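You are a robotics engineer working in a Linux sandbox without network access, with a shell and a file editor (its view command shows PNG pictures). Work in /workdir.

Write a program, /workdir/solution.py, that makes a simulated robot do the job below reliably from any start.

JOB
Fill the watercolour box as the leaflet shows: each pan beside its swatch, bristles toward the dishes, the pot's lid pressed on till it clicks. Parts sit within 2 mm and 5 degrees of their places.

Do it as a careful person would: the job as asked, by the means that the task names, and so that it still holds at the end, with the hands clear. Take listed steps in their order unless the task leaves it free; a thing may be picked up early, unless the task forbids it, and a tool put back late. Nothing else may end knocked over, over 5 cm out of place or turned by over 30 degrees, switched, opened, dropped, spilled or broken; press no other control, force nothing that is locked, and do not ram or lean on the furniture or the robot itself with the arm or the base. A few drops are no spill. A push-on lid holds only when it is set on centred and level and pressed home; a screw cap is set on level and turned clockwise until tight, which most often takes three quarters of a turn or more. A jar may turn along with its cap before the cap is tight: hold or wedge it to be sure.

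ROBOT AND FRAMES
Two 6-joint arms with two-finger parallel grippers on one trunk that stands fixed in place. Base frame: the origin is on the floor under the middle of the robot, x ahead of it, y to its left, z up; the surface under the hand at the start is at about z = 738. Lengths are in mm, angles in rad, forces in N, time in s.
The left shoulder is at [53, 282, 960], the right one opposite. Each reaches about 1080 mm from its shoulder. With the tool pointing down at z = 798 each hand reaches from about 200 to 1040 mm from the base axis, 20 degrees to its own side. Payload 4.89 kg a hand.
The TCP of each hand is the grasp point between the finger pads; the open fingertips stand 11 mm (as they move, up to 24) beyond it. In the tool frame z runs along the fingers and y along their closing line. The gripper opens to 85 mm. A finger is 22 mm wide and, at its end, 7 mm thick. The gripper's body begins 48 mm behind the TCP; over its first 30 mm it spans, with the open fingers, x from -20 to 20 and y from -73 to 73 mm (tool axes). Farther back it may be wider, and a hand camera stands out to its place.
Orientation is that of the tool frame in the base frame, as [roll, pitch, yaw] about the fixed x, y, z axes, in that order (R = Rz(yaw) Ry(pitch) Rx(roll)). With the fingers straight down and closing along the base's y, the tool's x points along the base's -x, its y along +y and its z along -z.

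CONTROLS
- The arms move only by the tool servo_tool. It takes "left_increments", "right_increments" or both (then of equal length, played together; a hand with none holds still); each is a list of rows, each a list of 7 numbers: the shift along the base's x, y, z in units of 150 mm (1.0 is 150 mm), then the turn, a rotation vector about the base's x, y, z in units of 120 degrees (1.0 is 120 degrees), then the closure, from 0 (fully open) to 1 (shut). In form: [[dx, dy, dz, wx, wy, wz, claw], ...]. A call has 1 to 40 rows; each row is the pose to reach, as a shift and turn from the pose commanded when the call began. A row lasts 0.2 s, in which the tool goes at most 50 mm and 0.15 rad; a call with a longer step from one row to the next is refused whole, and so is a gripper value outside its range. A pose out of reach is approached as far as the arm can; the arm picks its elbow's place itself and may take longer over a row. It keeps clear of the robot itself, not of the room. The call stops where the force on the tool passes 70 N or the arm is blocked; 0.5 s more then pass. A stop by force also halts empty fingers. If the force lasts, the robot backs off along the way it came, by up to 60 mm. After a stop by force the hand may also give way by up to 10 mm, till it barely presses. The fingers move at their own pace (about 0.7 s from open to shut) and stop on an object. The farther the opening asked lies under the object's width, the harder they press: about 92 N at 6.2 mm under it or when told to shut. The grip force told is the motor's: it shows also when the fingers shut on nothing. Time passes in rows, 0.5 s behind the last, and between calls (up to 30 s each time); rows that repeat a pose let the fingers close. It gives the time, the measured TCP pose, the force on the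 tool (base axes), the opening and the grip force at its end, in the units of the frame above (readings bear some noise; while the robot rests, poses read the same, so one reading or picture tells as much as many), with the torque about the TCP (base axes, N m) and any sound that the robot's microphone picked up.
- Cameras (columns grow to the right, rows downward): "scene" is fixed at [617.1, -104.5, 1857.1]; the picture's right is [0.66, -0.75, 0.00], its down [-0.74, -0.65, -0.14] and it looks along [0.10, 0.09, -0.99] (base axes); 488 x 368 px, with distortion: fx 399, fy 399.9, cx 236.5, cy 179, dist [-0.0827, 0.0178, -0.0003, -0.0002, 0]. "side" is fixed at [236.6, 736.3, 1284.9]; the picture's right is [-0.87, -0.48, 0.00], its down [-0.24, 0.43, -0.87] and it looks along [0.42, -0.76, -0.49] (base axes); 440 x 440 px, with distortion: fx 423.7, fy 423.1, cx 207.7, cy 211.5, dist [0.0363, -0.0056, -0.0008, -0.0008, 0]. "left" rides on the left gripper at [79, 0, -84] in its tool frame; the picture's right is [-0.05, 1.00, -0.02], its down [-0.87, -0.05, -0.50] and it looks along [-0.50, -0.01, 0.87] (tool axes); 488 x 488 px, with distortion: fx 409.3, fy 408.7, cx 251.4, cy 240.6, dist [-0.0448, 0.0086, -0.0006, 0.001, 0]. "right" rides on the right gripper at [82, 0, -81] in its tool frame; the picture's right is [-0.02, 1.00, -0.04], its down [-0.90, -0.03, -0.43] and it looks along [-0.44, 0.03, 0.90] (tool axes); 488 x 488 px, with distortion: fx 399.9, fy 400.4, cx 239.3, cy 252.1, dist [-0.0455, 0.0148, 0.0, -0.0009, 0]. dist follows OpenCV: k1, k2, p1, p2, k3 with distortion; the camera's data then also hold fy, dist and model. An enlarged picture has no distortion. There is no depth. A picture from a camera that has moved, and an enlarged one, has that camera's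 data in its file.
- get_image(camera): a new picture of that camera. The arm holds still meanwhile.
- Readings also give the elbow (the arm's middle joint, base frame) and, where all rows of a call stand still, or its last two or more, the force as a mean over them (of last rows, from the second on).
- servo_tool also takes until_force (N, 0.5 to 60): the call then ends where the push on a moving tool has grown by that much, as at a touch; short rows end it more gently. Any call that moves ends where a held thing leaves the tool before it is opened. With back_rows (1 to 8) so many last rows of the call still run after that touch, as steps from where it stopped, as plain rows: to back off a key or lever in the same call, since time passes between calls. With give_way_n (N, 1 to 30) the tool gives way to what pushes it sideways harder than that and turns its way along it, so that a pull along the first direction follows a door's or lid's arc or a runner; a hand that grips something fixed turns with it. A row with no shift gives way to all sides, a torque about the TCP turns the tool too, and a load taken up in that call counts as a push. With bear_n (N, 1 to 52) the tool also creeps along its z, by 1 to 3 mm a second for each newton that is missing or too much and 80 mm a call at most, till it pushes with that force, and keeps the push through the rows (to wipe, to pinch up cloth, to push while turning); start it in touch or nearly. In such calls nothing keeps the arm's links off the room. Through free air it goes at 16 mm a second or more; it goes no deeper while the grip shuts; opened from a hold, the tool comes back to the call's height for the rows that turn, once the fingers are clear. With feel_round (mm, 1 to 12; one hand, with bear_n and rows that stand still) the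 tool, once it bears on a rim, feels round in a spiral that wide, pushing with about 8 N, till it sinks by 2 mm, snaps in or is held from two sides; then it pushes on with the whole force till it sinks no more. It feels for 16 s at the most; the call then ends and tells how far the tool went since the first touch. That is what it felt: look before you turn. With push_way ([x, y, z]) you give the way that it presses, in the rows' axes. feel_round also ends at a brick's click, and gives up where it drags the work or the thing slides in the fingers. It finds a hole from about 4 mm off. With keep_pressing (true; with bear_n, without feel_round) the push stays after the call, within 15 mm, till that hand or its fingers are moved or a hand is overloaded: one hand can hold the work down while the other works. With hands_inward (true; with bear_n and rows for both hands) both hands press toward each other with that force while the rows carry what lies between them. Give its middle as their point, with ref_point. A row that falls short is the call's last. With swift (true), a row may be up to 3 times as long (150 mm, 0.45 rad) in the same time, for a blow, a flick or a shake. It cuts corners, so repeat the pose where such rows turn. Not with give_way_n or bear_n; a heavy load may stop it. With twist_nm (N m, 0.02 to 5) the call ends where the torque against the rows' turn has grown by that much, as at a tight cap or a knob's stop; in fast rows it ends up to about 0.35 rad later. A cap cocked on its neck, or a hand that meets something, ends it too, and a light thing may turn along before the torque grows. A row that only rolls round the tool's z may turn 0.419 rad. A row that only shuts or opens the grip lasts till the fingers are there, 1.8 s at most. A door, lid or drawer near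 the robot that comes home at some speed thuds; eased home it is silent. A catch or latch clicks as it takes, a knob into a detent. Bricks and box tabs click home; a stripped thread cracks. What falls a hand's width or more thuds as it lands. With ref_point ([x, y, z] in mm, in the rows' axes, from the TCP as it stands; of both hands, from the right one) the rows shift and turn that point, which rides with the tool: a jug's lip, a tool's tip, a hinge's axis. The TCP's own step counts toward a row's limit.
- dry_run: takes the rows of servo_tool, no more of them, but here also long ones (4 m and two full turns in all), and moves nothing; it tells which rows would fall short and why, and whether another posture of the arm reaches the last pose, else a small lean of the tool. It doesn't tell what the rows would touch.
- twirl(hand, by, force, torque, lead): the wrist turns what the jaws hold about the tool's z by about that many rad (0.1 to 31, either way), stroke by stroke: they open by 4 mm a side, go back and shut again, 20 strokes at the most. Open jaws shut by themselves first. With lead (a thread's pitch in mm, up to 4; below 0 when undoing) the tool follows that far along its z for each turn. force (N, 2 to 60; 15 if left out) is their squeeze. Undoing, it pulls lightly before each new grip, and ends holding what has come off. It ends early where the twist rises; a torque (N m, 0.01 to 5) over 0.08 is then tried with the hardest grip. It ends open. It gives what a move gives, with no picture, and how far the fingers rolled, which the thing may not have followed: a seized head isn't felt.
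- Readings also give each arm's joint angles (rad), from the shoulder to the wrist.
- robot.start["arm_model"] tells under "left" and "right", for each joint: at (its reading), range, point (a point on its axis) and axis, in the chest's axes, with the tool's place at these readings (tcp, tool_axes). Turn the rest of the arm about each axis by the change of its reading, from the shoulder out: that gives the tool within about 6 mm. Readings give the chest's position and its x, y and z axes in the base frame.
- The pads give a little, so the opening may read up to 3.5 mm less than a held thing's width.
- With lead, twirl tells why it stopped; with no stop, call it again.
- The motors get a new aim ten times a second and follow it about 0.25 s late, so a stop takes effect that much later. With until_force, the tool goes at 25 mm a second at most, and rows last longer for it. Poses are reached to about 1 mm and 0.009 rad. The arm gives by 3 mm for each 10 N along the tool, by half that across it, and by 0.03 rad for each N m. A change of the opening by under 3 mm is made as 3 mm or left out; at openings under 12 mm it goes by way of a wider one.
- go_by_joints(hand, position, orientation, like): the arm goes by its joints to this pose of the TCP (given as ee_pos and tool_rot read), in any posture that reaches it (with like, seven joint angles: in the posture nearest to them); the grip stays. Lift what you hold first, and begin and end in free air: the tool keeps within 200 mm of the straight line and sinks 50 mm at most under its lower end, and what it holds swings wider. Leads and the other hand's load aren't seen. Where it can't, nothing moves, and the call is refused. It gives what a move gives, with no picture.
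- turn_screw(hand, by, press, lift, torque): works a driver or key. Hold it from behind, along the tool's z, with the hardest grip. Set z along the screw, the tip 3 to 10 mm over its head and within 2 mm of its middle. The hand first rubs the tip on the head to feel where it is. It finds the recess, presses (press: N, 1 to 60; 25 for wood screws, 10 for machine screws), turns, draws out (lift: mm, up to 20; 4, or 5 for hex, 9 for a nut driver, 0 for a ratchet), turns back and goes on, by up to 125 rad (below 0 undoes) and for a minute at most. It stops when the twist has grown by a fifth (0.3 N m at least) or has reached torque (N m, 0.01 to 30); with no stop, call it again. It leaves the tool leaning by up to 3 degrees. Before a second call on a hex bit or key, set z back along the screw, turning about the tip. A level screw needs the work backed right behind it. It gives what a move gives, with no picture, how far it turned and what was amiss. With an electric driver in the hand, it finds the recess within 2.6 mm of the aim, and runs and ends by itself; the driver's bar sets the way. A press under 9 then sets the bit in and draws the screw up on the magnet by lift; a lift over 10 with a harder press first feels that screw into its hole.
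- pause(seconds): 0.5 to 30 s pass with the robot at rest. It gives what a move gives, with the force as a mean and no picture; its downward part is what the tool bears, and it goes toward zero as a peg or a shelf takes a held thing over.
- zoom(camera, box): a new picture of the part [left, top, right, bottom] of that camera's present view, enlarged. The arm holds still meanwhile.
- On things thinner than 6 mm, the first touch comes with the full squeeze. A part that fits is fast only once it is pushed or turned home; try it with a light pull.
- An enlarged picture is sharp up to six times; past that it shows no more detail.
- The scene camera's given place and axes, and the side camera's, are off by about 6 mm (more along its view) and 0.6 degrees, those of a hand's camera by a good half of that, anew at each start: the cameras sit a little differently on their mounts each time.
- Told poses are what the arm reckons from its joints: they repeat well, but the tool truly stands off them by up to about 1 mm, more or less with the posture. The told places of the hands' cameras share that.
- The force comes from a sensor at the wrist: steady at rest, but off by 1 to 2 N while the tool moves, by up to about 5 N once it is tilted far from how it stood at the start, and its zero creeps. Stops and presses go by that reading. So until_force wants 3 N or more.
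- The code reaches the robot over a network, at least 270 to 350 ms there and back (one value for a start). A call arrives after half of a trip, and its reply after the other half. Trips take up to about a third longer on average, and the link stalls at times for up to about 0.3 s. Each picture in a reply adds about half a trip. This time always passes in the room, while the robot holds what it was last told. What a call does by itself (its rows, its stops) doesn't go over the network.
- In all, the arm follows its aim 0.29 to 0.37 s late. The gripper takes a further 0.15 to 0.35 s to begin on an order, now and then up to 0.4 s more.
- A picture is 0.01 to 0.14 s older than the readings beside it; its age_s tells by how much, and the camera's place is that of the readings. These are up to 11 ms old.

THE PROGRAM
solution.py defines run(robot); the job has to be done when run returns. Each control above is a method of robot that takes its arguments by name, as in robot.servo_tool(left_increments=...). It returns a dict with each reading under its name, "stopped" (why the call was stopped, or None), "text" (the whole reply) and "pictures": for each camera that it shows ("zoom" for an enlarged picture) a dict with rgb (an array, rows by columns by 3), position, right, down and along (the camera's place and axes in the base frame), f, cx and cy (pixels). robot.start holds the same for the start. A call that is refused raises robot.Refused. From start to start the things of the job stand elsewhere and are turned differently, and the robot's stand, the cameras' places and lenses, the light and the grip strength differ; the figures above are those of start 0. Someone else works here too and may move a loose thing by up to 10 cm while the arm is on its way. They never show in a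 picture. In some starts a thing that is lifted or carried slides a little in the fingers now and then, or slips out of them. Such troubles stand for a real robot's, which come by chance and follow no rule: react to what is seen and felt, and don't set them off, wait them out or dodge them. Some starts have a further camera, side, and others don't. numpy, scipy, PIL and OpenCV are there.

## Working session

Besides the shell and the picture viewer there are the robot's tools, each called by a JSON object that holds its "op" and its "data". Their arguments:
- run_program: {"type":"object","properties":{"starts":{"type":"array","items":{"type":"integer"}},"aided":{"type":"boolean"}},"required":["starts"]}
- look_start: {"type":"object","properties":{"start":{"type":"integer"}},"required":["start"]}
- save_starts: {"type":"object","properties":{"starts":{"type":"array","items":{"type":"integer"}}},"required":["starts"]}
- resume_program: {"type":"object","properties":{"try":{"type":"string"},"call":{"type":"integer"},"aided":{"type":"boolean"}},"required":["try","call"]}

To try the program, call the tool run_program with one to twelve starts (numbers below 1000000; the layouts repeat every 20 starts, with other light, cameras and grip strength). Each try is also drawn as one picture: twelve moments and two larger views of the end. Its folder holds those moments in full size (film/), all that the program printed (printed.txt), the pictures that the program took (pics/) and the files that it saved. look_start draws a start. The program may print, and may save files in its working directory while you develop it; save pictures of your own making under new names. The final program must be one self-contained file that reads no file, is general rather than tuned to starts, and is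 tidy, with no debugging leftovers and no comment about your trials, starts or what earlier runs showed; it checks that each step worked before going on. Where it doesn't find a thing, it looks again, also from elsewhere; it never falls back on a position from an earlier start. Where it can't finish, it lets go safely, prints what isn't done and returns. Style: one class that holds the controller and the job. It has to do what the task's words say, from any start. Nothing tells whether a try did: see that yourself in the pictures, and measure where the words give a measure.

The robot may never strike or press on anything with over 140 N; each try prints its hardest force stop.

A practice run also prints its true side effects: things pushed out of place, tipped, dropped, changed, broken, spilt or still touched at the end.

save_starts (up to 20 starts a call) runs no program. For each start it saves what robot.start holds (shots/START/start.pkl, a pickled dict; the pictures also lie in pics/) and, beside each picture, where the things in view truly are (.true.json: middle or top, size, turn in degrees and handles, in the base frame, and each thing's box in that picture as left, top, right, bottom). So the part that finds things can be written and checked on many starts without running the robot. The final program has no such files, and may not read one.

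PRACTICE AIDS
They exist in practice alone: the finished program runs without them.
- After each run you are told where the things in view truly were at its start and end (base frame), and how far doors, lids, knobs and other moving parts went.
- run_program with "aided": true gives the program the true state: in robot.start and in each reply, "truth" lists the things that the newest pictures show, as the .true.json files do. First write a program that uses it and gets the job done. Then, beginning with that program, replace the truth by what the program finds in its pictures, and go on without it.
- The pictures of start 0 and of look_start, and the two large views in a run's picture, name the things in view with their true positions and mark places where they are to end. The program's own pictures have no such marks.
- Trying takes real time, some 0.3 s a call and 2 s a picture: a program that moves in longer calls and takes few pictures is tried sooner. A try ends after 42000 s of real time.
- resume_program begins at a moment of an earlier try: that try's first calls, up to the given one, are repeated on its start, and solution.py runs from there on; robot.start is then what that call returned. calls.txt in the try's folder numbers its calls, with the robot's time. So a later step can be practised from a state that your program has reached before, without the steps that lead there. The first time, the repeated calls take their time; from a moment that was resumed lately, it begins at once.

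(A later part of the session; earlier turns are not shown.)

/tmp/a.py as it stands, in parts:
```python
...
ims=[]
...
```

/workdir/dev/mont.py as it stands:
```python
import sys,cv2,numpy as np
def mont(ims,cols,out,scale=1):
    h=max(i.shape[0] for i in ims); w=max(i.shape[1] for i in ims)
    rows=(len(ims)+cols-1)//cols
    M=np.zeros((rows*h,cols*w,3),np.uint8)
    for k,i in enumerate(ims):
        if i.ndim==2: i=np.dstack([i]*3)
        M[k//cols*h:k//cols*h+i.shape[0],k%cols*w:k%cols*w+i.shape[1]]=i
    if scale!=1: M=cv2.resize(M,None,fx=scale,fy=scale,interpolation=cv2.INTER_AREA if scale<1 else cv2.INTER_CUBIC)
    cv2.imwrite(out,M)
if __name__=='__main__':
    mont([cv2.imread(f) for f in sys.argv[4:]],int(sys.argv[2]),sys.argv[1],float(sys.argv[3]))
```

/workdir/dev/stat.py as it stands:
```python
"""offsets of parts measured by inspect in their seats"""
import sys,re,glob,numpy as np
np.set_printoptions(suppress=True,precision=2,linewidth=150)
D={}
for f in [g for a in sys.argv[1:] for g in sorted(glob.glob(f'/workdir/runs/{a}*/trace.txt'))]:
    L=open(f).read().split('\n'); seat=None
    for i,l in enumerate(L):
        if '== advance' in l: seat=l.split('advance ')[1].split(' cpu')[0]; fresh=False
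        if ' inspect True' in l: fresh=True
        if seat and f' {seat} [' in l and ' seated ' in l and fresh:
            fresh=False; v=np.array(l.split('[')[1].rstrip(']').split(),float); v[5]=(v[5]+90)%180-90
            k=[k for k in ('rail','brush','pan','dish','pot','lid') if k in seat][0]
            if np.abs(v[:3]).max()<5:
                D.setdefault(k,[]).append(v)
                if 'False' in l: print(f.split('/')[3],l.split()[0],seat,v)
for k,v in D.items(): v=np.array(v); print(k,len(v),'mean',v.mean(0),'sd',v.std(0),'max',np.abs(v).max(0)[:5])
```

{"op": "run_program", "data": {"starts": [100,106,107,108,112,113,117,119,105,110,118,34]}}

```text
start 100: the program ran to its end; ended at 1205 s after 596 calls; force stops 0; side effects: none; picture: runs/017_start100/film.png
truly, at the start (base frame, mm): pan rail middle [842.0, 276.0, 755.0], turned -135.0 degrees; pan rail middle [740.0, 288.0, 755.0], turned 73.0 degrees; blue paint pan middle [646.0, -219.0, 756.0], turned 79.0 degrees; red paint pan middle [564.0, -274.0, 756.0], turned -33.0 degrees; black paint pan middle [595.0, -347.0, 756.0], turned -90.0 degrees; beige paint pan middle [618.0, -430.0, 756.0], turned -156.0 degrees; yellow paint pan middle [574.0, -188.0, 756.0], turned 165.0 degrees; teal paint pan middle [749.0, -274.0, 756.0], turned -128.0 degrees; pink paint pan middle [664.0, -347.0, 756.0], turned -90.0 degrees; brown paint pan middle [709.0, -365.0, 756.0], turned 113.0 degrees; green paint pan middle [754.0, -424.0, 756.0], turned 137.0 degrees; grey paint pan middle [687.0, -234.0, 756.0], turned -31.0 degrees; orange paint pan middle [682.0, -399.0, 756.0], turned -136.0 degrees; purple paint pan middle [663.0, -272.0, 756.0], turned 11.0 degrees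; paint dish middle [826.0, -234.0, 758.0], turned -36.0 degrees; paint dish middle [846.0, -386.0, 758.0], turned -66.0 degrees
truly, at the end (base frame, mm): pan rail middle [660.0, -6.0, 767.0], turned 90.0 degrees; pan rail middle [751.0, -6.0, 767.0], turned -90.0 degrees; blue paint pan middle [750.0, 7.0, 775.0], turned 90.0 degrees; red paint pan middle [659.0, 8.0, 775.0], turned 90.0 degrees; black paint pan middle [751.0, -74.0, 775.0], turned 90.0 degrees; beige paint pan middle [660.0, -74.0, 775.0], turned -90.0 degrees; yellow paint pan middle [660.0, 63.0, 775.0], turned 90.0 degrees; teal paint pan middle [750.0, 35.0, 775.0], turned -90.0 degrees; pink paint pan middle [660.0, -19.0, 775.0], turned -90.0 degrees; brown paint pan middle [751.0, -20.0, 775.0], turned 90.0 degrees; green paint pan middle [751.0, 62.0, 775.0], turned 90.0 degrees; grey paint pan middle [751.0, -46.0, 775.0], turned 90.0 degrees; orange paint pan middle [659.0, 35.0, 775.0], turned -90.0 degrees; purple paint pan middle [659.0, -46.0, 775.0], turned 90.0 degrees; paint dish middle [705.0, -144.0, 768.0], turned -29.0 degrees; paint dish middle [654.0, -144.0, 768.0], turned -39.0 degrees
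#596 t=1205 PRINT The box is filled. cpu 226 calls 596 t 1204.8

start 106: the program ran to its end; ended at 1237 s after 567 calls; force stops 0; side effects: none; picture: runs/017_start106/film.png
truly, at the start (base frame, mm): pan rail middle [795.0, 233.0, 763.0], turned 86.0 degrees; pan rail middle [721.0, 248.0, 763.0], turned 82.0 degrees; blue paint pan middle [556.0, -298.0, 764.0], turned -108.0 degrees; red paint pan middle [593.0, -343.0, 764.0], turned 129.0 degrees; black paint pan middle [763.0, -291.0, 764.0], turned 176.0 degrees; beige paint pan middle [743.0, -230.0, 764.0], turned 79.0 degrees; yellow paint pan middle [578.0, -399.0, 764.0], turned -42.0 degrees; teal paint pan middle [697.0, -369.0, 764.0], turned -87.0 degrees; pink paint pan middle [640.0, -350.0, 764.0], turned 70.0 degrees; brown paint pan middle [553.0, -238.0, 764.0], turned 53.0 degrees; green paint pan middle [799.0, -410.0, 764.0], turned 94.0 degrees; grey paint pan middle [619.0, -235.0, 764.0], turned -159.0 degrees; orange paint pan middle [677.0, -298.0, 764.0], turned 65.0 degrees; purple paint pan middle [638.0, -399.0, 764.0], turned 139.0 degrees; paint dish middle [810.0, -272.0, 766.0], turned 6.0 degrees; paint dish middle [843.0, -363.0, 766.0], turned 170.0 degrees
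truly, at the end (base frame, mm): pan rail middle [738.0, -15.0, 776.0], turned -90.0 degrees; pan rail middle [646.0, -14.0, 776.0], turned -91.0 degrees; blue paint pan middle [737.0, -1.0, 784.0], turned -90.0 degrees; red paint pan middle [646.0, 0.0, 784.0], turned -90.0 degrees; black paint pan middle [737.0, -83.0, 784.0], turned -90.0 degrees; beige paint pan middle [645.0, -82.0, 784.0], turned 89.0 degrees; yellow paint pan middle [647.0, 55.0, 784.0], turned -90.0 degrees; teal paint pan middle [738.0, 26.0, 784.0], turned 90.0 degrees; pink paint pan middle [646.0, -27.0, 784.0], turned 90.0 degrees; brown paint pan middle [737.0, -29.0, 784.0], turned 90.0 degrees; green paint pan middle [738.0, 54.0, 784.0], turned 90.0 degrees; grey paint pan middle [737.0, -56.0, 784.0], turned -90.0 degrees; orange paint pan middle [647.0, 28.0, 784.0], turned 90.0 degrees; purple paint pan middle [646.0, -54.0, 784.0], turned -90.0 degrees; paint dish middle [690.0, -153.0, 777.0], turned 18.0 degrees; paint dish middle [639.0, -153.0, 777.0], turned -164.0 degrees
#567 t=1236 PRINT The box is filled. cpu 97 calls 567 t 1236.5

start 107: the program ran to its end; ended at 1202 s after 602 calls; force stops 0; side effects: none; picture: runs/017_start107/film.png
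truly, at the start (base frame, mm): pan rail middle [838.0, 322.0, 763.0], turned 13.0 degrees; pan rail middle [723.0, 262.0, 763.0], turned 100.0 degrees; blue paint pan middle [440.0, -230.0, 755.0], turned -89.0 degrees; red paint pan middle [526.0, -323.0, 764.0], turned 78.0 degrees; black paint pan middle [600.0, -236.0, 764.0], turned 28.0 degrees; beige paint pan middle [686.0, -402.0, 764.0], turned -115.0 degrees; yellow paint pan middle [573.0, -404.0, 764.0], turned 164.0 degrees; teal paint pan middle [527.0, -271.0, 764.0], turned 51.0 degrees; pink paint pan middle [505.0, -364.0, 764.0], turned 86.0 degrees; brown paint pan middle [605.0, -352.0, 764.0], turned 50.0 degrees; green paint pan middle [694.0, -277.0, 764.0], turned 18.0 degrees; grey paint pan middle [574.0, -285.0, 764.0], turned -122.0 degrees; orange paint pan middle [661.0, -225.0, 764.0], turned 172.0 degrees; purple paint pan middle [678.0, -339.0, 764.0], turned 52.0 degrees; paint dish middle [783.0, -205.0, 766.0], turned 98.0 degrees; paint dish middle [747.0, -367.0, 766.0], turned 75.0 degrees
truly, at the end (base frame, mm): pan rail middle [620.0, 2.0, 776.0], turned -94.0 degrees; pan rail middle [712.0, -5.0, 776.0], turned 85.0 degrees; blue paint pan middle [713.0, 9.0, 784.0], turned -95.0 degrees; red paint pan middle [621.0, 16.0, 784.0], turned 85.0 degrees; black paint pan middle [707.0, -74.0, 784.0], turned 86.0 degrees; beige paint pan middle [615.0, -66.0, 784.0], turned -95.0 degrees; yellow paint pan middle [625.0, 71.0, 784.0], turned 86.0 degrees; teal paint pan middle [715.0, 36.0, 784.0], turned 85.0 degrees; pink paint pan middle [619.0, -11.0, 784.0], turned 86.0 degrees; brown paint pan middle [711.0, -19.0, 784.0], turned 85.0 degrees; green paint pan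 middle [718.0, 63.0, 784.0], turned 86.0 degrees; grey paint pan middle [709.0, -46.0, 784.0], turned -95.0 degrees; orange paint pan middle [623.0, 44.0, 784.0], turned -94.0 degrees; purple paint pan middle [617.0, -39.0, 784.0], turned 86.0 degrees; paint dish middle [655.0, -140.0, 779.0], turned 100.0 degrees; paint dish middle [603.0, -136.0, 779.0], turned 94.0 degrees
#602 t=1201 PRINT The box is filled. cpu 200 calls 602 t 1201.4

start 108: the program ran to its end; ended at 1542 s after 756 calls; force stops 0; side effects: none; picture: runs/017_start108/film.png
truly, at the start (base frame, mm): pan rail middle [897.0, 227.0, 752.0], turned 90.0 degrees; pan rail middle [791.0, 232.0, 752.0], turned 79.0 degrees; blue paint pan middle [718.0, -264.0, 753.0], turned 173.0 degrees; red paint pan middle [575.0, -298.0, 753.0], turned -11.0 degrees; black paint pan middle [512.0, -344.0, 743.0], turned -45.0 degrees; beige paint pan middle [545.0, -410.0, 743.0], turned -70.0 degrees; yellow paint pan middle [754.0, -370.0, 753.0], turned 33.0 degrees; teal paint pan middle [734.0, -330.0, 753.0], turned -141.0 degrees; pink paint pan middle [658.0, -318.0, 753.0], turned 104.0 degrees; brown paint pan middle [662.0, -420.0, 743.0], turned -55.0 degrees; green paint pan middle [747.0, -210.0, 753.0], turned 34.0 degrees; grey paint pan middle [695.0, -216.0, 753.0], turned -173.0 degrees; orange paint pan middle [604.0, -189.0, 753.0], turned 85.0 degrees; purple paint pan middle [682.0, -279.0, 753.0], turned -161.0 degrees; paint dish middle [820.0, -234.0, 755.0], turned -144.0 degrees; paint dish middle [843.0, -368.0, 755.0], turned -166.0 degrees
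truly, at the end (base frame, mm): pan rail middle [709.0, 12.0, 764.0], turned 84.0 degrees; pan rail middle [797.0, 3.0, 764.0], turned 84.0 degrees; blue paint pan middle [798.0, 16.0, 772.0], turned -96.0 degrees; red paint pan middle [711.0, 25.0, 772.0], turned 84.0 degrees; black paint pan middle [791.0, -64.0, 772.0], turned 84.0 degrees; beige paint pan middle [702.0, -54.0, 772.0], turned 83.0 degrees; yellow paint pan middle [716.0, 77.0, 772.0], turned 84.0 degrees; teal paint pan middle [802.0, 42.0, 772.0], turned 84.0 degrees; pink paint pan middle [708.0, -1.0, 772.0], turned 85.0 degrees; brown paint pan middle [796.0, -10.0, 772.0], turned -96.0 degrees; green paint pan middle [804.0, 69.0, 772.0], turned 84.0 degrees; grey paint pan middle [793.0, -37.0, 772.0], turned -96.0 degrees; orange paint pan middle [713.0, 51.0, 772.0], turned 84.0 degrees; purple paint pan middle [705.0, -28.0, 772.0], turned -96.0 degrees; paint dish middle [739.0, -126.0, 765.0], turned -142.0 degrees; paint dish middle [689.0, -122.0, 765.0], turned -154.0 degrees
#756 t=1541 PRINT The box is filled. cpu 160 calls 756 t 1541.4

start 112: the program ran to its end; ended at 1231 s after 571 calls; force stops 0; side effects: none; picture: runs/017_start112/film.png
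truly, at the start (base frame, mm): pan rail middle [816.0, 122.0, 755.0], turned 96.0 degrees; pan rail middle [719.0, 101.0, 755.0], turned 83.0 degrees; blue paint pan middle [459.0, -351.0, 746.0], turned -128.0 degrees; red paint pan middle [596.0, -430.0, 756.0], turned 42.0 degrees; black paint pan middle [471.0, -464.0, 746.0], turned 39.0 degrees; beige paint pan middle [492.0, -525.0, 748.0], turned 93.0 degrees; yellow paint pan middle [694.0, -388.0, 756.0], turned 107.0 degrees; teal paint pan middle [640.0, -482.0, 756.0], turned -63.0 degrees; pink paint pan middle [642.0, -364.0, 756.0], turned 30.0 degrees; brown paint pan middle [702.0, -462.0, 756.0], turned 11.0 degrees; green paint pan middle [685.0, -343.0, 756.0], turned -163.0 degrees; grey paint pan middle [595.0, -329.0, 756.0], turned 50.0 degrees; orange paint pan middle [516.0, -392.0, 756.0], turned -155.0 degrees; purple paint pan middle [706.0, -554.0, 746.0], turned -135.0 degrees; paint dish middle [767.0, -378.0, 758.0], turned 56.0 degrees; paint dish middle [773.0, -494.0, 758.0], turned 16.0 degrees
truly, at the end (base frame, mm): pan rail middle [638.0, -105.0, 767.0], turned 86.0 degrees; pan rail middle [726.0, -111.0, 767.0], turned -94.0 degrees; blue paint pan middle [726.0, -98.0, 774.0], turned -95.0 degrees; red paint pan middle [639.0, -92.0, 774.0], turned 86.0 degrees; black paint pan middle [720.0, -177.0, 774.0], turned 86.0 degrees; beige paint pan middle [633.0, -170.0, 774.0], turned -94.0 degrees; yellow paint pan middle [643.0, -40.0, 774.0], turned 86.0 degrees; teal paint pan middle [728.0, -72.0, 774.0], turned 86.0 degrees; pink paint pan middle [638.0, -118.0, 774.0], turned 86.0 degrees; brown paint pan middle [725.0, -124.0, 774.0], turned 86.0 degrees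; green paint pan middle [731.0, -46.0, 774.0], turned -94.0 degrees; grey paint pan middle [723.0, -151.0, 774.0], turned 86.0 degrees; orange paint pan middle [641.0, -65.0, 774.0], turned -94.0 degrees; purple paint pan middle [635.0, -144.0, 774.0], turned -94.0 degrees; paint dish middle [672.0, -240.0, 768.0], turned 73.0 degrees; paint dish middle [623.0, -237.0, 768.0], turned 39.0 degrees
#571 t=1231 PRINT The box is filled. cpu 124 calls 571 t 1230.7

start 113: the program ran to its end; ended at 1266 s after 598 calls; force stops 0; side effects: none; picture: runs/017_start113/film.png
truly, at the start (base frame, mm): pan rail middle [808.0, 222.0, 751.0], turned 150.0 degrees; pan rail middle [688.0, 141.0, 751.0], turned 88.0 degrees; blue paint pan middle [682.0, -504.0, 752.0], turned 58.0 degrees; red paint pan middle [436.0, -376.0, 742.0], turned 1.0 degrees; black paint pan middle [425.0, -446.0, 742.0], turned 57.0 degrees; beige paint pan middle [535.0, -522.0, 752.0], turned 28.0 degrees; yellow paint pan middle [627.0, -318.0, 752.0], turned -126.0 degrees; teal paint pan middle [569.0, -424.0, 752.0], turned 54.0 degrees; pink paint pan middle [597.0, -372.0, 752.0], turned 137.0 degrees; brown paint pan middle [582.0, -511.0, 752.0], turned 172.0 degrees; green paint pan middle [669.0, -367.0, 752.0], turned -12.0 degrees; grey paint pan middle [486.0, -366.0, 752.0], turned 176.0 degrees; orange paint pan middle [586.0, -320.0, 752.0], turned -12.0 degrees; purple paint pan middle [648.0, -440.0, 752.0], turned -168.0 degrees; paint dish middle [741.0, -337.0, 754.0], turned -89.0 degrees; paint dish middle [757.0, -450.0, 754.0], turned -14.0 degrees
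truly, at the end (base frame, mm): pan rail middle [590.0, -103.0, 764.0], turned 88.0 degrees; pan rail middle [683.0, -107.0, 764.0], turned 88.0 degrees; blue paint pan middle [683.0, -93.0, 772.0], turned 88.0 degrees; red paint pan middle [590.0, -89.0, 772.0], turned 87.0 degrees; black paint pan middle [680.0, -176.0, 772.0], turned 88.0 degrees; beige paint pan middle [587.0, -172.0, 772.0], turned 88.0 degrees; yellow paint pan middle [593.0, -34.0, 772.0], turned -93.0 degrees; teal paint pan middle [684.0, -65.0, 772.0], turned 87.0 degrees; pink paint pan middle [590.0, -116.0, 772.0], turned 87.0 degrees; brown paint pan middle [682.0, -120.0, 772.0], turned -92.0 degrees; green paint pan middle [685.0, -38.0, 772.0], turned -92.0 degrees; grey paint pan middle [681.0, -148.0, 772.0], turned -93.0 degrees; orange paint pan middle [592.0, -61.0, 772.0], turned 88.0 degrees; purple paint pan middle [588.0, -144.0, 772.0], turned -93.0 degrees; paint dish middle [630.0, -244.0, 765.0], turned -71.0 degrees; paint dish middle [578.0, -242.0, 765.0], turned -14.0 degrees
#598 t=1266 PRINT The box is filled. cpu 124 calls 598 t 1266.1

start 117: the program ran to its end; ended at 1166 s after 572 calls; force stops 0; side effects: none; picture: runs/017_start117/film.png
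truly, at the start (base frame, mm): pan rail middle [770.0, 226.0, 761.0], turned 108.0 degrees; pan rail middle [688.0, 224.0, 761.0], turned 100.0 degrees; blue paint pan middle [530.0, -389.0, 762.0], turned -83.0 degrees; red paint pan middle [480.0, -317.0, 752.0], turned -86.0 degrees; black paint pan middle [649.0, -316.0, 762.0], turned 70.0 degrees; beige paint pan middle [630.0, -266.0, 762.0], turned -78.0 degrees; yellow paint pan middle [691.0, -346.0, 762.0], turned -33.0 degrees; teal paint pan middle [547.0, -345.0, 762.0], turned -22.0 degrees; pink paint pan middle [531.0, -233.0, 762.0], turned -121.0 degrees; brown paint pan middle [630.0, -415.0, 762.0], turned -89.0 degrees; green paint pan middle [625.0, -353.0, 762.0], turned 165.0 degrees; grey paint pan middle [731.0, -290.0, 762.0], turned 52.0 degrees; orange paint pan middle [678.0, -284.0, 762.0], turned 10.0 degrees; purple paint pan middle [731.0, -433.0, 762.0], turned -141.0 degrees; paint dish middle [800.0, -269.0, 764.0], turned -137.0 degrees; paint dish middle [759.0, -360.0, 764.0], turned -79.0 degrees
truly, at the end (base frame, mm): pan rail middle [623.0, -26.0, 773.0], turned 91.0 degrees; pan rail middle [713.0, -25.0, 773.0], turned 91.0 degrees; blue paint pan middle [713.0, -11.0, 781.0], turned 91.0 degrees; red paint pan middle [623.0, -12.0, 781.0], turned 91.0 degrees; black paint pan middle [714.0, -92.0, 781.0], turned 91.0 degrees; beige paint pan middle [624.0, -93.0, 781.0], turned 91.0 degrees; yellow paint pan middle [622.0, 41.0, 781.0], turned -89.0 degrees; teal paint pan middle [712.0, 16.0, 781.0], turned 91.0 degrees; pink paint pan middle [623.0, -39.0, 781.0], turned -89.0 degrees; brown paint pan middle [713.0, -38.0, 781.0], turned -89.0 degrees;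 green paint pan middle [712.0, 42.0, 781.0], turned 91.0 degrees; grey paint pan middle [713.0, -65.0, 781.0], turned 91.0 degrees; orange paint pan middle [623.0, 15.0, 781.0], turned 91.0 degrees; purple paint pan middle [624.0, -66.0, 781.0], turned -89.0 degrees; paint dish middle [670.0, -161.0, 774.0], turned -115.0 degrees; paint dish middle [618.0, -162.0, 774.0], turned -57.0 degrees
#572 t=1165 PRINT The box is filled. cpu 123 calls 572 t 1165.4

start 119: the program ran to its end; ended at 1232 s after 588 calls; force stops 0; side effects: none; picture: runs/017_start119/film.png
truly, at the start (base frame, mm): pan rail middle [784.0, 205.0, 756.0], turned -91.0 degrees; pan rail middle [707.0, 184.0, 756.0], turned 71.0 degrees; blue paint pan middle [573.0, -344.0, 757.0], turned -53.0 degrees; red paint pan middle [702.0, -365.0, 757.0], turned 73.0 degrees; black paint pan middle [738.0, -295.0, 757.0], turned -83.0 degrees; beige paint pan middle [591.0, -476.0, 747.0], turned -174.0 degrees; yellow paint pan middle [632.0, -315.0, 757.0], turned -177.0 degrees; teal paint pan middle [647.0, -240.0, 757.0], turned -150.0 degrees; pink paint pan middle [676.0, -417.0, 757.0], turned -63.0 degrees; brown paint pan middle [722.0, -256.0, 757.0], turned -28.0 degrees; green paint pan middle [654.0, -375.0, 757.0], turned 29.0 degrees; grey paint pan middle [569.0, -228.0, 757.0], turned 8.0 degrees; orange paint pan middle [592.0, -304.0, 757.0], turned 160.0 degrees; purple paint pan middle [707.0, -465.0, 747.0], turned 150.0 degrees; paint dish middle [811.0, -252.0, 759.0], turned 24.0 degrees; paint dish middle [785.0, -370.0, 759.0], turned 178.0 degrees
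truly, at the end (base frame, mm): pan rail middle [639.0, -41.0, 768.0], turned 93.0 degrees; pan rail middle [726.0, -36.0, 768.0], turned -87.0 degrees; blue paint pan middle [725.0, -23.0, 775.0], turned 94.0 degrees; red paint pan middle [638.0, -29.0, 775.0], turned 93.0 degrees; black paint pan middle [729.0, -101.0, 775.0], turned 94.0 degrees; beige paint pan middle [642.0, -106.0, 775.0], turned -86.0 degrees; yellow paint pan middle [635.0, 23.0, 775.0], turned -86.0 degrees; teal paint pan middle [723.0, 3.0, 775.0], turned -87.0 degrees; pink paint pan middle [640.0, -54.0, 775.0], turned -86.0 degrees; brown paint pan middle [726.0, -49.0, 775.0], turned -87.0 degrees; green paint pan middle [722.0, 28.0, 775.0], turned 94.0 degrees; grey paint pan middle [728.0, -75.0, 775.0], turned 94.0 degrees; orange paint pan middle [636.0, -2.0, 775.0], turned -87.0 degrees; purple paint pan middle [641.0, -80.0, 775.0], turned -87.0 degrees; paint dish middle [689.0, -171.0, 769.0], turned 32.0 degrees; paint dish middle [640.0, -173.0, 769.0], turned -176.0 degrees
#588 t=1232 PRINT The box is filled. cpu 140 calls 588 t 1231.6

start 105: the program ran to its end; ended at 1202 s after 586 calls; force stops 0; side effects: none; picture: runs/017_start105/film.png
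truly, at the start (base frame, mm): pan rail middle [971.0, 283.0, 748.0], turned -39.0 degrees; pan rail middle [852.0, 250.0, 748.0], turned 83.0 degrees; blue paint pan middle [613.0, -175.0, 739.0], turned 168.0 degrees; red paint pan middle [788.0, -254.0, 749.0], turned -93.0 degrees; black paint pan middle [659.0, 202.0, 749.0], turned 71.0 degrees; beige paint pan middle [578.0, -435.0, 739.0], turned 5.0 degrees; yellow paint pan middle [797.0, -360.0, 749.0], turned 162.0 degrees; teal paint pan middle [728.0, -294.0, 749.0], turned 62.0 degrees; pink paint pan middle [791.0, -305.0, 749.0], turned 44.0 degrees; brown paint pan middle [622.0, -265.0, 749.0], turned 78.0 degrees; green paint pan middle [724.0, -355.0, 749.0], turned 135.0 degrees; grey paint pan middle [748.0, -253.0, 749.0], turned 1.0 degrees; orange paint pan middle [723.0, -406.0, 749.0], turned 67.0 degrees; purple paint pan middle [781.0, -447.0, 749.0], turned 80.0 degrees; paint dish middle [918.0, -256.0, 751.0], turned -135.0 degrees; paint dish middle [852.0, -322.0, 751.0], turned -171.0 degrees
truly, at the end (base frame, mm): pan rail middle [751.0, -17.0, 761.0], turned -94.0 degrees; pan rail middle [845.0, -24.0, 761.0], turned -94.0 degrees; blue paint pan middle [846.0, -10.0, 769.0], turned -94.0 degrees; red paint pan middle [753.0, -4.0, 769.0], turned -94.0 degrees; black paint pan middle [839.0, -93.0, 769.0], turned 86.0 degrees; beige paint pan middle [746.0, -86.0, 769.0], turned 86.0 degrees; yellow paint pan middle [757.0, 52.0, 769.0], turned 86.0 degrees; teal paint pan middle [848.0, 18.0, 769.0], turned 86.0 degrees; pink paint pan middle [750.0, -31.0, 769.0], turned 86.0 degrees; brown paint pan middle [843.0, -38.0, 769.0], turned 86.0 degrees; green paint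 pan middle [850.0, 45.0, 769.0], turned 85.0 degrees; grey paint pan middle [841.0, -65.0, 769.0], turned 85.0 degrees; orange paint pan middle [754.0, 24.0, 769.0], turned 86.0 degrees; purple paint pan middle [748.0, -59.0, 769.0], turned -94.0 degrees; paint dish middle [787.0, -161.0, 762.0], turned -125.0 degrees; paint dish middle [735.0, -158.0, 762.0], turned -150.0 degrees
#586 t=1202 PRINT The box is filled. cpu 132 calls 586 t 1201.9

start 110: the program ran to its end; ended at 1224 s after 590 calls; force stops 0; side effects: none; picture: runs/017_start110/film.png
truly, at the start (base frame, mm): pan rail middle [945.0, 323.0, 745.0], turned 151.0 degrees; pan rail middle [796.0, 389.0, 747.0], turned -61.0 degrees; blue paint pan middle [774.0, -397.0, 748.0], turned -58.0 degrees; red paint pan middle [626.0, -249.0, 738.0], turned 1.0 degrees; black paint pan middle [623.0, -328.0, 740.0], turned 173.0 degrees; beige paint pan middle [631.0, -389.0, 743.0], turned 122.0 degrees; yellow paint pan middle [806.0, -320.0, 748.0], turned 143.0 degrees; teal paint pan middle [775.0, -194.0, 748.0], turned -157.0 degrees; pink paint pan middle [832.0, -276.0, 748.0], turned 62.0 degrees; brown paint pan middle [746.0, -324.0, 748.0], turned -4.0 degrees; green paint pan middle [879.0, -381.0, 748.0], turned 99.0 degrees; grey paint pan middle [744.0, -269.0, 748.0], turned -175.0 degrees; orange paint pan middle [654.0, -117.0, 748.0], turned -54.0 degrees; purple paint pan middle [837.0, -193.0, 748.0], turned -35.0 degrees; paint dish middle [922.0, -119.0, 750.0], turned -8.0 degrees; paint dish middle [903.0, -316.0, 750.0], turned -15.0 degrees
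truly, at the end (base frame, mm): pan rail middle [826.0, 38.0, 760.0], turned 93.0 degrees; pan rail middle [733.0, 32.0, 760.0], turned -87.0 degrees; blue paint pan middle [826.0, 52.0, 768.0], turned 93.0 degrees; red paint pan middle [733.0, 46.0, 768.0], turned 93.0 degrees; black paint pan middle [830.0, -32.0, 768.0], turned -87.0 degrees; beige paint pan middle [737.0, -37.0, 768.0], turned -86.0 degrees; yellow paint pan middle [729.0, 102.0, 768.0], turned 93.0 degrees; teal paint pan middle [823.0, 79.0, 768.0], turned -87.0 degrees; pink paint pan middle [734.0, 19.0, 768.0], turned 93.0 degrees; brown paint pan middle [827.0, 24.0, 768.0], turned -87.0 degrees; green paint pan middle [822.0, 107.0, 768.0], turned 93.0 degrees; grey paint pan middle [828.0, -4.0, 768.0], turned -87.0 degrees; orange paint pan middle [731.0, 74.0, 768.0], turned 93.0 degrees; purple paint pan middle [736.0, -9.0, 768.0], turned 94.0 degrees; paint dish middle [788.0, -107.0, 761.0], turned 3.0 degrees; paint dish middle [736.0, -109.0, 761.0], turned -2.0 degrees
#590 t=1224 PRINT The box is filled. cpu 118 calls 590 t 1223.5

start 118: the program ran to its end; ended at 1202 s after 567 calls; force stops 0; side effects: none; picture: runs/017_start118/film.png
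truly, at the start (base frame, mm): pan rail middle [822.0, 357.0, 747.0], turned 64.0 degrees; pan rail middle [709.0, 351.0, 747.0], turned 105.0 degrees; blue paint pan middle [603.0, -227.0, 748.0], turned -92.0 degrees; red paint pan middle [553.0, -193.0, 743.0], turned 83.0 degrees; black paint pan middle [732.0, -118.0, 748.0], turned -143.0 degrees; beige paint pan middle [600.0, -91.0, 748.0], turned 114.0 degrees; yellow paint pan middle [779.0, -277.0, 748.0], turned -59.0 degrees; teal paint pan middle [695.0, -259.0, 748.0], turned -145.0 degrees; pink paint pan middle [752.0, -233.0, 748.0], turned 23.0 degrees; brown paint pan middle [641.0, -341.0, 748.0], turned -48.0 degrees; green paint pan middle [679.0, -302.0, 748.0], turned -33.0 degrees; grey paint pan middle [691.0, -182.0, 748.0], turned -132.0 degrees; orange paint pan middle [750.0, -188.0, 748.0], turned 80.0 degrees; purple paint pan middle [695.0, -130.0, 748.0], turned -121.0 degrees; paint dish middle [800.0, -134.0, 750.0], turned 95.0 degrees; paint dish middle [875.0, -206.0, 750.0], turned -119.0 degrees
truly, at the end (base frame, mm): pan rail middle [656.0, 86.0, 760.0], turned -86.0 degrees; pan rail middle [748.0, 92.0, 760.0], turned 94.0 degrees; blue paint pan middle [746.0, 106.0, 767.0], turned -86.0 degrees; red paint pan middle [655.0, 100.0, 767.0], turned 94.0 degrees; black paint pan middle [753.0, 24.0, 767.0], turned -86.0 degrees; beige paint pan middle [661.0, 18.0, 767.0], turned -86.0 degrees; yellow paint pan middle [651.0, 154.0, 767.0], turned -86.0 degrees; teal paint pan middle [745.0, 133.0, 767.0], turned -86.0 degrees; pink paint pan middle [657.0, 72.0, 767.0], turned 94.0 degrees; brown paint pan middle [749.0, 79.0, 767.0], turned -86.0 degrees; green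 paint pan middle [743.0, 160.0, 767.0], turned -86.0 degrees; grey paint pan middle [751.0, 51.0, 767.0], turned -86.0 degrees; orange paint pan middle [653.0, 126.0, 767.0], turned 94.0 degrees; purple paint pan middle [659.0, 45.0, 767.0], turned -86.0 degrees; paint dish middle [713.0, -49.0, 761.0], turned 96.0 degrees; paint dish middle [661.0, -53.0, 761.0], turned -100.0 degrees
#567 t=1202 PRINT The box is filled. cpu 107 calls 567 t 1202.1

start 34: the program ran to its end; ended at 1272 s after 619 calls; force stops 0; side effects: none; picture: runs/017_start34/film.png
truly, at the start (base frame, mm): pan rail middle [870.0, 221.0, 754.0], turned 89.0 degrees; pan rail middle [799.0, 220.0, 754.0], turned 87.0 degrees; blue paint pan middle [630.0, -236.0, 745.0], turned 163.0 degrees; red paint pan middle [650.0, -343.0, 750.0], turned -59.0 degrees; black paint pan middle [830.0, -280.0, 754.0], turned -100.0 degrees; beige paint pan middle [611.0, -426.0, 745.0], turned 78.0 degrees; yellow paint pan middle [802.0, -359.0, 754.0], turned 15.0 degrees; teal paint pan middle [757.0, -303.0, 754.0], turned -91.0 degrees; pink paint pan middle [740.0, -253.0, 754.0], turned 146.0 degrees; brown paint pan middle [770.0, -456.0, 747.0], turned -133.0 degrees; green paint pan middle [845.0, -224.0, 754.0], turned 121.0 degrees; grey paint pan middle [850.0, -347.0, 754.0], turned -50.0 degrees; orange paint pan middle [687.0, -375.0, 754.0], turned 69.0 degrees; purple paint pan middle [830.0, -455.0, 747.0], turned 60.0 degrees; paint dish middle [914.0, -245.0, 756.0], turned 147.0 degrees; paint dish middle [921.0, -350.0, 756.0], turned -17.0 degrees
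truly, at the end (base frame, mm): pan rail middle [745.0, -28.0, 766.0], turned -86.0 degrees; pan rail middle [833.0, -22.0, 766.0], turned -86.0 degrees; blue paint pan middle [832.0, -9.0, 773.0], turned -86.0 degrees; red paint pan middle [744.0, -15.0, 773.0], turned 94.0 degrees; black paint pan middle [838.0, -87.0, 773.0], turned -86.0 degrees; beige paint pan middle [749.0, -94.0, 773.0], turned -86.0 degrees; yellow paint pan middle [741.0, 37.0, 773.0], turned 94.0 degrees; teal paint pan middle [830.0, 18.0, 773.0], turned 94.0 degrees; pink paint pan middle [746.0, -41.0, 773.0], turned 93.0 degrees; brown paint pan middle [834.0, -35.0, 773.0], turned 94.0 degrees; green paint pan middle [829.0, 44.0, 773.0], turned 94.0 degrees; grey paint pan middle [836.0, -61.0, 773.0], turned 94.0 degrees; orange paint pan middle [742.0, 11.0, 773.0], turned 94.0 degrees; purple paint pan middle [747.0, -67.0, 773.0], turned -86.0 degrees; paint dish middle [798.0, -158.0, 767.0], turned 148.0 degrees; paint dish middle [749.0, -161.0, 767.0], turned -4.0 degrees
#619 t=1272 PRINT The box is filled. cpu 118 calls 619 t 1271.9
```

```bash
cd /workdir; for r in 100 106 107 108 112 113 117 119 105 110 118 34; do python dev/sm.py 017_start$r; done; python dev/stat.py 017; awk '/advance middle dish/{f=1} f' runs/017_start107/trace.txt | sed "s/{'until_force': \([0-9]*\)}/\1/; s/  */ /g" | grep -v "fit inspect" | head -52 | cut -c1-130
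```

```text
017_start100 fp3#293:iP(MOVED)XsiPi lid#564:iPis
017_start106 lid#526:iPiis
017_start107 nr#147:iPiPi fp6#336:iP(MOVED)XsiPi lid#559:iPiis
017_start108 fp5#300:iP(slip)siPi np6#466:iP(slip)siPiP(UNSEEN)iPiPiPiP(UNSEEN)iPiPiPi lid#716:iPiis
017_start112 np6#440:iPiPi lid#532:iPiis
017_start113 nd#493:iP(slip)siPi lid#558:iPiis
017_start117 lid#526:iPiis
017_start119 nr#145:iP(MOVED)XsiPi lid#548:iPiis
017_start105 fp2#265:iP(NOCLOSE)XsiPi lid#546:iPiis
017_start110 fp6#321:iPiPi lid#548:iPiis
017_start118 lid#526:iPiis
017_start34 fp4#225:iPiPi np5#443:iPiPiPi lid#578:iPiis
017_start107 #173 near rail [ 0.6 -2.2  4.9  0.1  0.1  6.1]
rail 25 mean [ 0.12 -0.38 -0.08  0.01  0.1   0.2 ] sd [0.38 0.49 1.04 0.08 0.23 1.21] max [0.7 2.2 4.9 0.2 1. ]
brush 24 mean [ 0.01 -0.27  0.32  0.01  0.   -0.03] sd [0.33 0.39 0.34 0.1  0.   0.15] max [0.7 1.  1.2 0.3 0. ]
pan 144 mean [ 0.12  0.04 -0.11 -0.02  0.1   0.03] sd [0.44 0.46 0.31 0.3  0.42 0.32] max [1.1 1.1 1.2 1.3 1.4]
dish 24 mean [-0.07 -0.04 -0.05  0.   -0.68  3.01] sd [ 0.35  0.28  0.36  0.    0.97 41.18] max [0.7 0.7 0.9 0.  3.9]
pot 12 mean [ -0.27  -0.01  -0.68   0.    -0.69 -20.96] sd [ 0.33  0.2   0.36  0.    1.31 41.75] max [0.8 0.4 1.1 0.  5. ]
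lid 23 mean [ 0.2   0.05 -0.52  0.   -0.81 25.12] sd [ 0.45  0.38  0.69  0.    0.45 17.95] max [1.  0.9 2.  0.  1.7]
#499 t=998 == advance middle dish cpu 191
#503 t=1005 inspect True dish [ 783.2 -204.9 766.1 -0. -0.3 22.6] None
#503 t=1005 pick right dish cost 0.0 w 43.1 open 52.1 [ 783.1 -204.9 787.5 179.9 0.3 -172.4] -> [ 654.9 -140.4 798.5 180. 0. -169.
#505 t=1008 fit pick dish 1 sup 0.80 n 147 moved [-0.1 -0.1 -0.1 0. 0. 0. ]
#506 t=1012 move right 7 free left [-0. 0.1 -0.3] F [0.5, 0.1, 0.5] []
#506 t=1012 settle [ 0. -0.1 0.3 0.1 0. -0. ]
#507 t=1014 jaws right 38.1 -> 43.0 34.0 F [0.4, 0.2, 0.4]
#510 t=1018 fit check_load dish 1 sup 0.80 n 133 moved [ 0.4 -0.1 -0. -0. 0. -0. ]
#510 t=1018 fit check_load dish 1 sup 0.81 n 133 moved [ 0.6 -0.1 -0.2 -0. -0.1 -0. ]
#510 t=1018 fit track_box box 1 sup 0.96 n 33 moved [ 0.3 0.2 -0.2 0. 0. -0. ]
#511 t=1020 move right 7 free left [ 0.1 -0.3 -0.1] F [0.6, 0.7, 0.4] []
#511 t=1020 settle [-0.1 0.3 0.1 -0.1 0.1 0. ]
#512 t=1023 move right 8 stopped left [-0.2 -0.2 -6.6] F [0.2, 0.5, -0.1] []
#513 t=1025 jaws right 52.1 -> 52.1 0.0 F [-0.1, 0.5, 0.1]
#514 t=1027 == advance middle dish cpu 192
#514 t=1027 seated False near dish [52.1 0.1 2.1 -0.1 0.1 30. ]
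#518 t=1032 fit track_box box 2 sup 0.77 n 187 moved [ 0.5 0.4 -0.4 0. 0. 0. ]
#518 t=1032 inspect True dish [ 655.3 -140.2 777.9 0. -3.9 177.1] None
#518 t=1032 seated False near dish [ 51.8 -0.2 0.7 0. -3.9 -178.3]
#518 t=1032 seated True middle dish [ -0.2 -0.2 0.7 0. -3.9 -178.3]
#518 t=1032 == advance near dish cpu 192
#522 t=1040 inspect True dish [ 747.5 -367.1 766.1 -0. -0.4 4.6] None
#522 t=1040 pick right dish cost 0.0 w 43.1 open 52.1 [ 747.4 -367.1 787.4 179.9 0.4 169.6] -> [ 603.7 -135.9 798.5 -180. 0. -169.
#524 t=1043 fit pick dish 1 sup 0.87 n 147 moved [ 0.1 -0.1 -0.1 -0. -0. -0. ]
#525 t=1046 move right 7 free left [-0.2 -0.2 -0. ] F [0.2, 0.1, 0.1] []
#525 t=1046 settle [0.2 0.2 0. 0.1 0.2 0.4]
#526 t=1048 jaws right 38.1 -> 42.7 27.6 F [0.1, 0.5, 0.5]
#529 t=1053 fit check_load dish 1 sup 0.79 n 131 moved [-0. -0.2 -0.1 -0. 0.1 -0. ]
#529 t=1053 fit check_load dish 1 sup 0.79 n 131 moved [ 0.1 -0.2 -0.2 0. -0. 0. ]
#529 t=1053 fit track_box box 1 sup 0.90 n 63 moved [-0.1 -0.3 -0.2 0. 0. -0.1]
#530 t=1055 move right 7 free left [-0.9 -0. -0.3] F [0.5, -0.1, 0.5] []
#532 t=1057 settle [ 0.2 0.6 -0. -0.4 0.1 0.1]
#533 t=1060 move right 8 stopped left [-0.1 -0.3 -6.4] F [-0.1, 0.4, 0.2] []
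#534 t=1062 jaws right 52.1 -> 52.1 0.1 F [0.0, 1.1, 0.2]
#535 t=1064 == advance near dish cpu 193
#539 t=1070 fit track_box box 2 sup 0.77 n 206 moved [ 0.1 -0.1 -0.3 0. 0. 0. ]
#539 t=1070 inspect True dish [ 603.5 -136.1 778.1 0. -3.8 173.1] None
#539 t=1070 seated True near dish [ -0. 0.1 0.9 0. -3.8 177.8]
#539 t=1070 == advance pot cpu 193
#544 t=1080 inspect True pot [483. 286.8 767.1 0. -0.5 33.3] None
#544 t=1080 pick left pot cost 0.0 w 39.2 open 48.2 [ 482.8 286.7 788.4 179.8 0.4 -176.7] -> [ 707.1 -144.6 809.5 180. 0. 145.3]
#546 t=1082 fit pick pot 1 sup 0.69 n 163 moved [-0.2 -0.2 -0.1 -0.1 -0.1 -0.1]
#547 t=1086 move left 7 free left [-0.2 0.4 0.1] F [0.4, 0.4, 0.5] []
#547 t=1086 settle [ 0.2 -0.4 -0.1 -0. 0.2 -0.2]
#548 t=1088 jaws left 34.2 -> 38.5 25.0 F [0.5, 0.4, 0.8]
#551 t=1094 fit check_load pot 1 sup 0.64 n 118 moved [ 0. -0.3 -0.2 -0.6 -0.7 -0. ]
#551 t=1094 fit check_load pot 1 sup 0.73 n 119 moved [ 0.5 -0.7 -1. -0.6 -0.9 -0. ]
#551 t=1094 fit track_box box 1 sup 0.94 n 38 moved [ 0. 0.2 -0.3 0. 0. -0. ]
#552 t=1096 move left 7 free left [-0. 0. -0.1] F [0.1, 0.0, -0.2] []
#552 t=1096 settle [ 0. -0. 0.1 -0.1 0.3 -0.2]
#553 t=1099 move left 8 free left [-0.1 -0.1 -3.9] F [-0.7, 0.2, 7.0] []
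#554 t=1102 jaws left 48.2 -> 48.3 0.0 F [-0.4, 0.4, 0.5]
```

```bash
cd /workdir && cat > dev/end.py <<'E'
"""montage of one review picture per run: end.py prefix [index from end]"""
import sys,glob,cv2,numpy as np
from mont import mont
k=int(sys.argv[2]) if len(sys.argv)>2 else 4; ims=[]
for d in sorted(glob.glob(f'/workdir/runs/{sys.argv[1]}*')):
    im=cv2.imread(sorted(glob.glob(d+'/pics/*.png'),key=lambda f:int(f.split('/')[-1].split('_')[0]))[-k])[40:400]
    cv2.putText(im,d.split('start')[1],(4,18),0,.7,(0,255,0),2); ims.append(im)
mont(ims,4,'/workdir/v/a.png',0.9)
E
python dev/end.py 017 3
```

```text
(no output)
```

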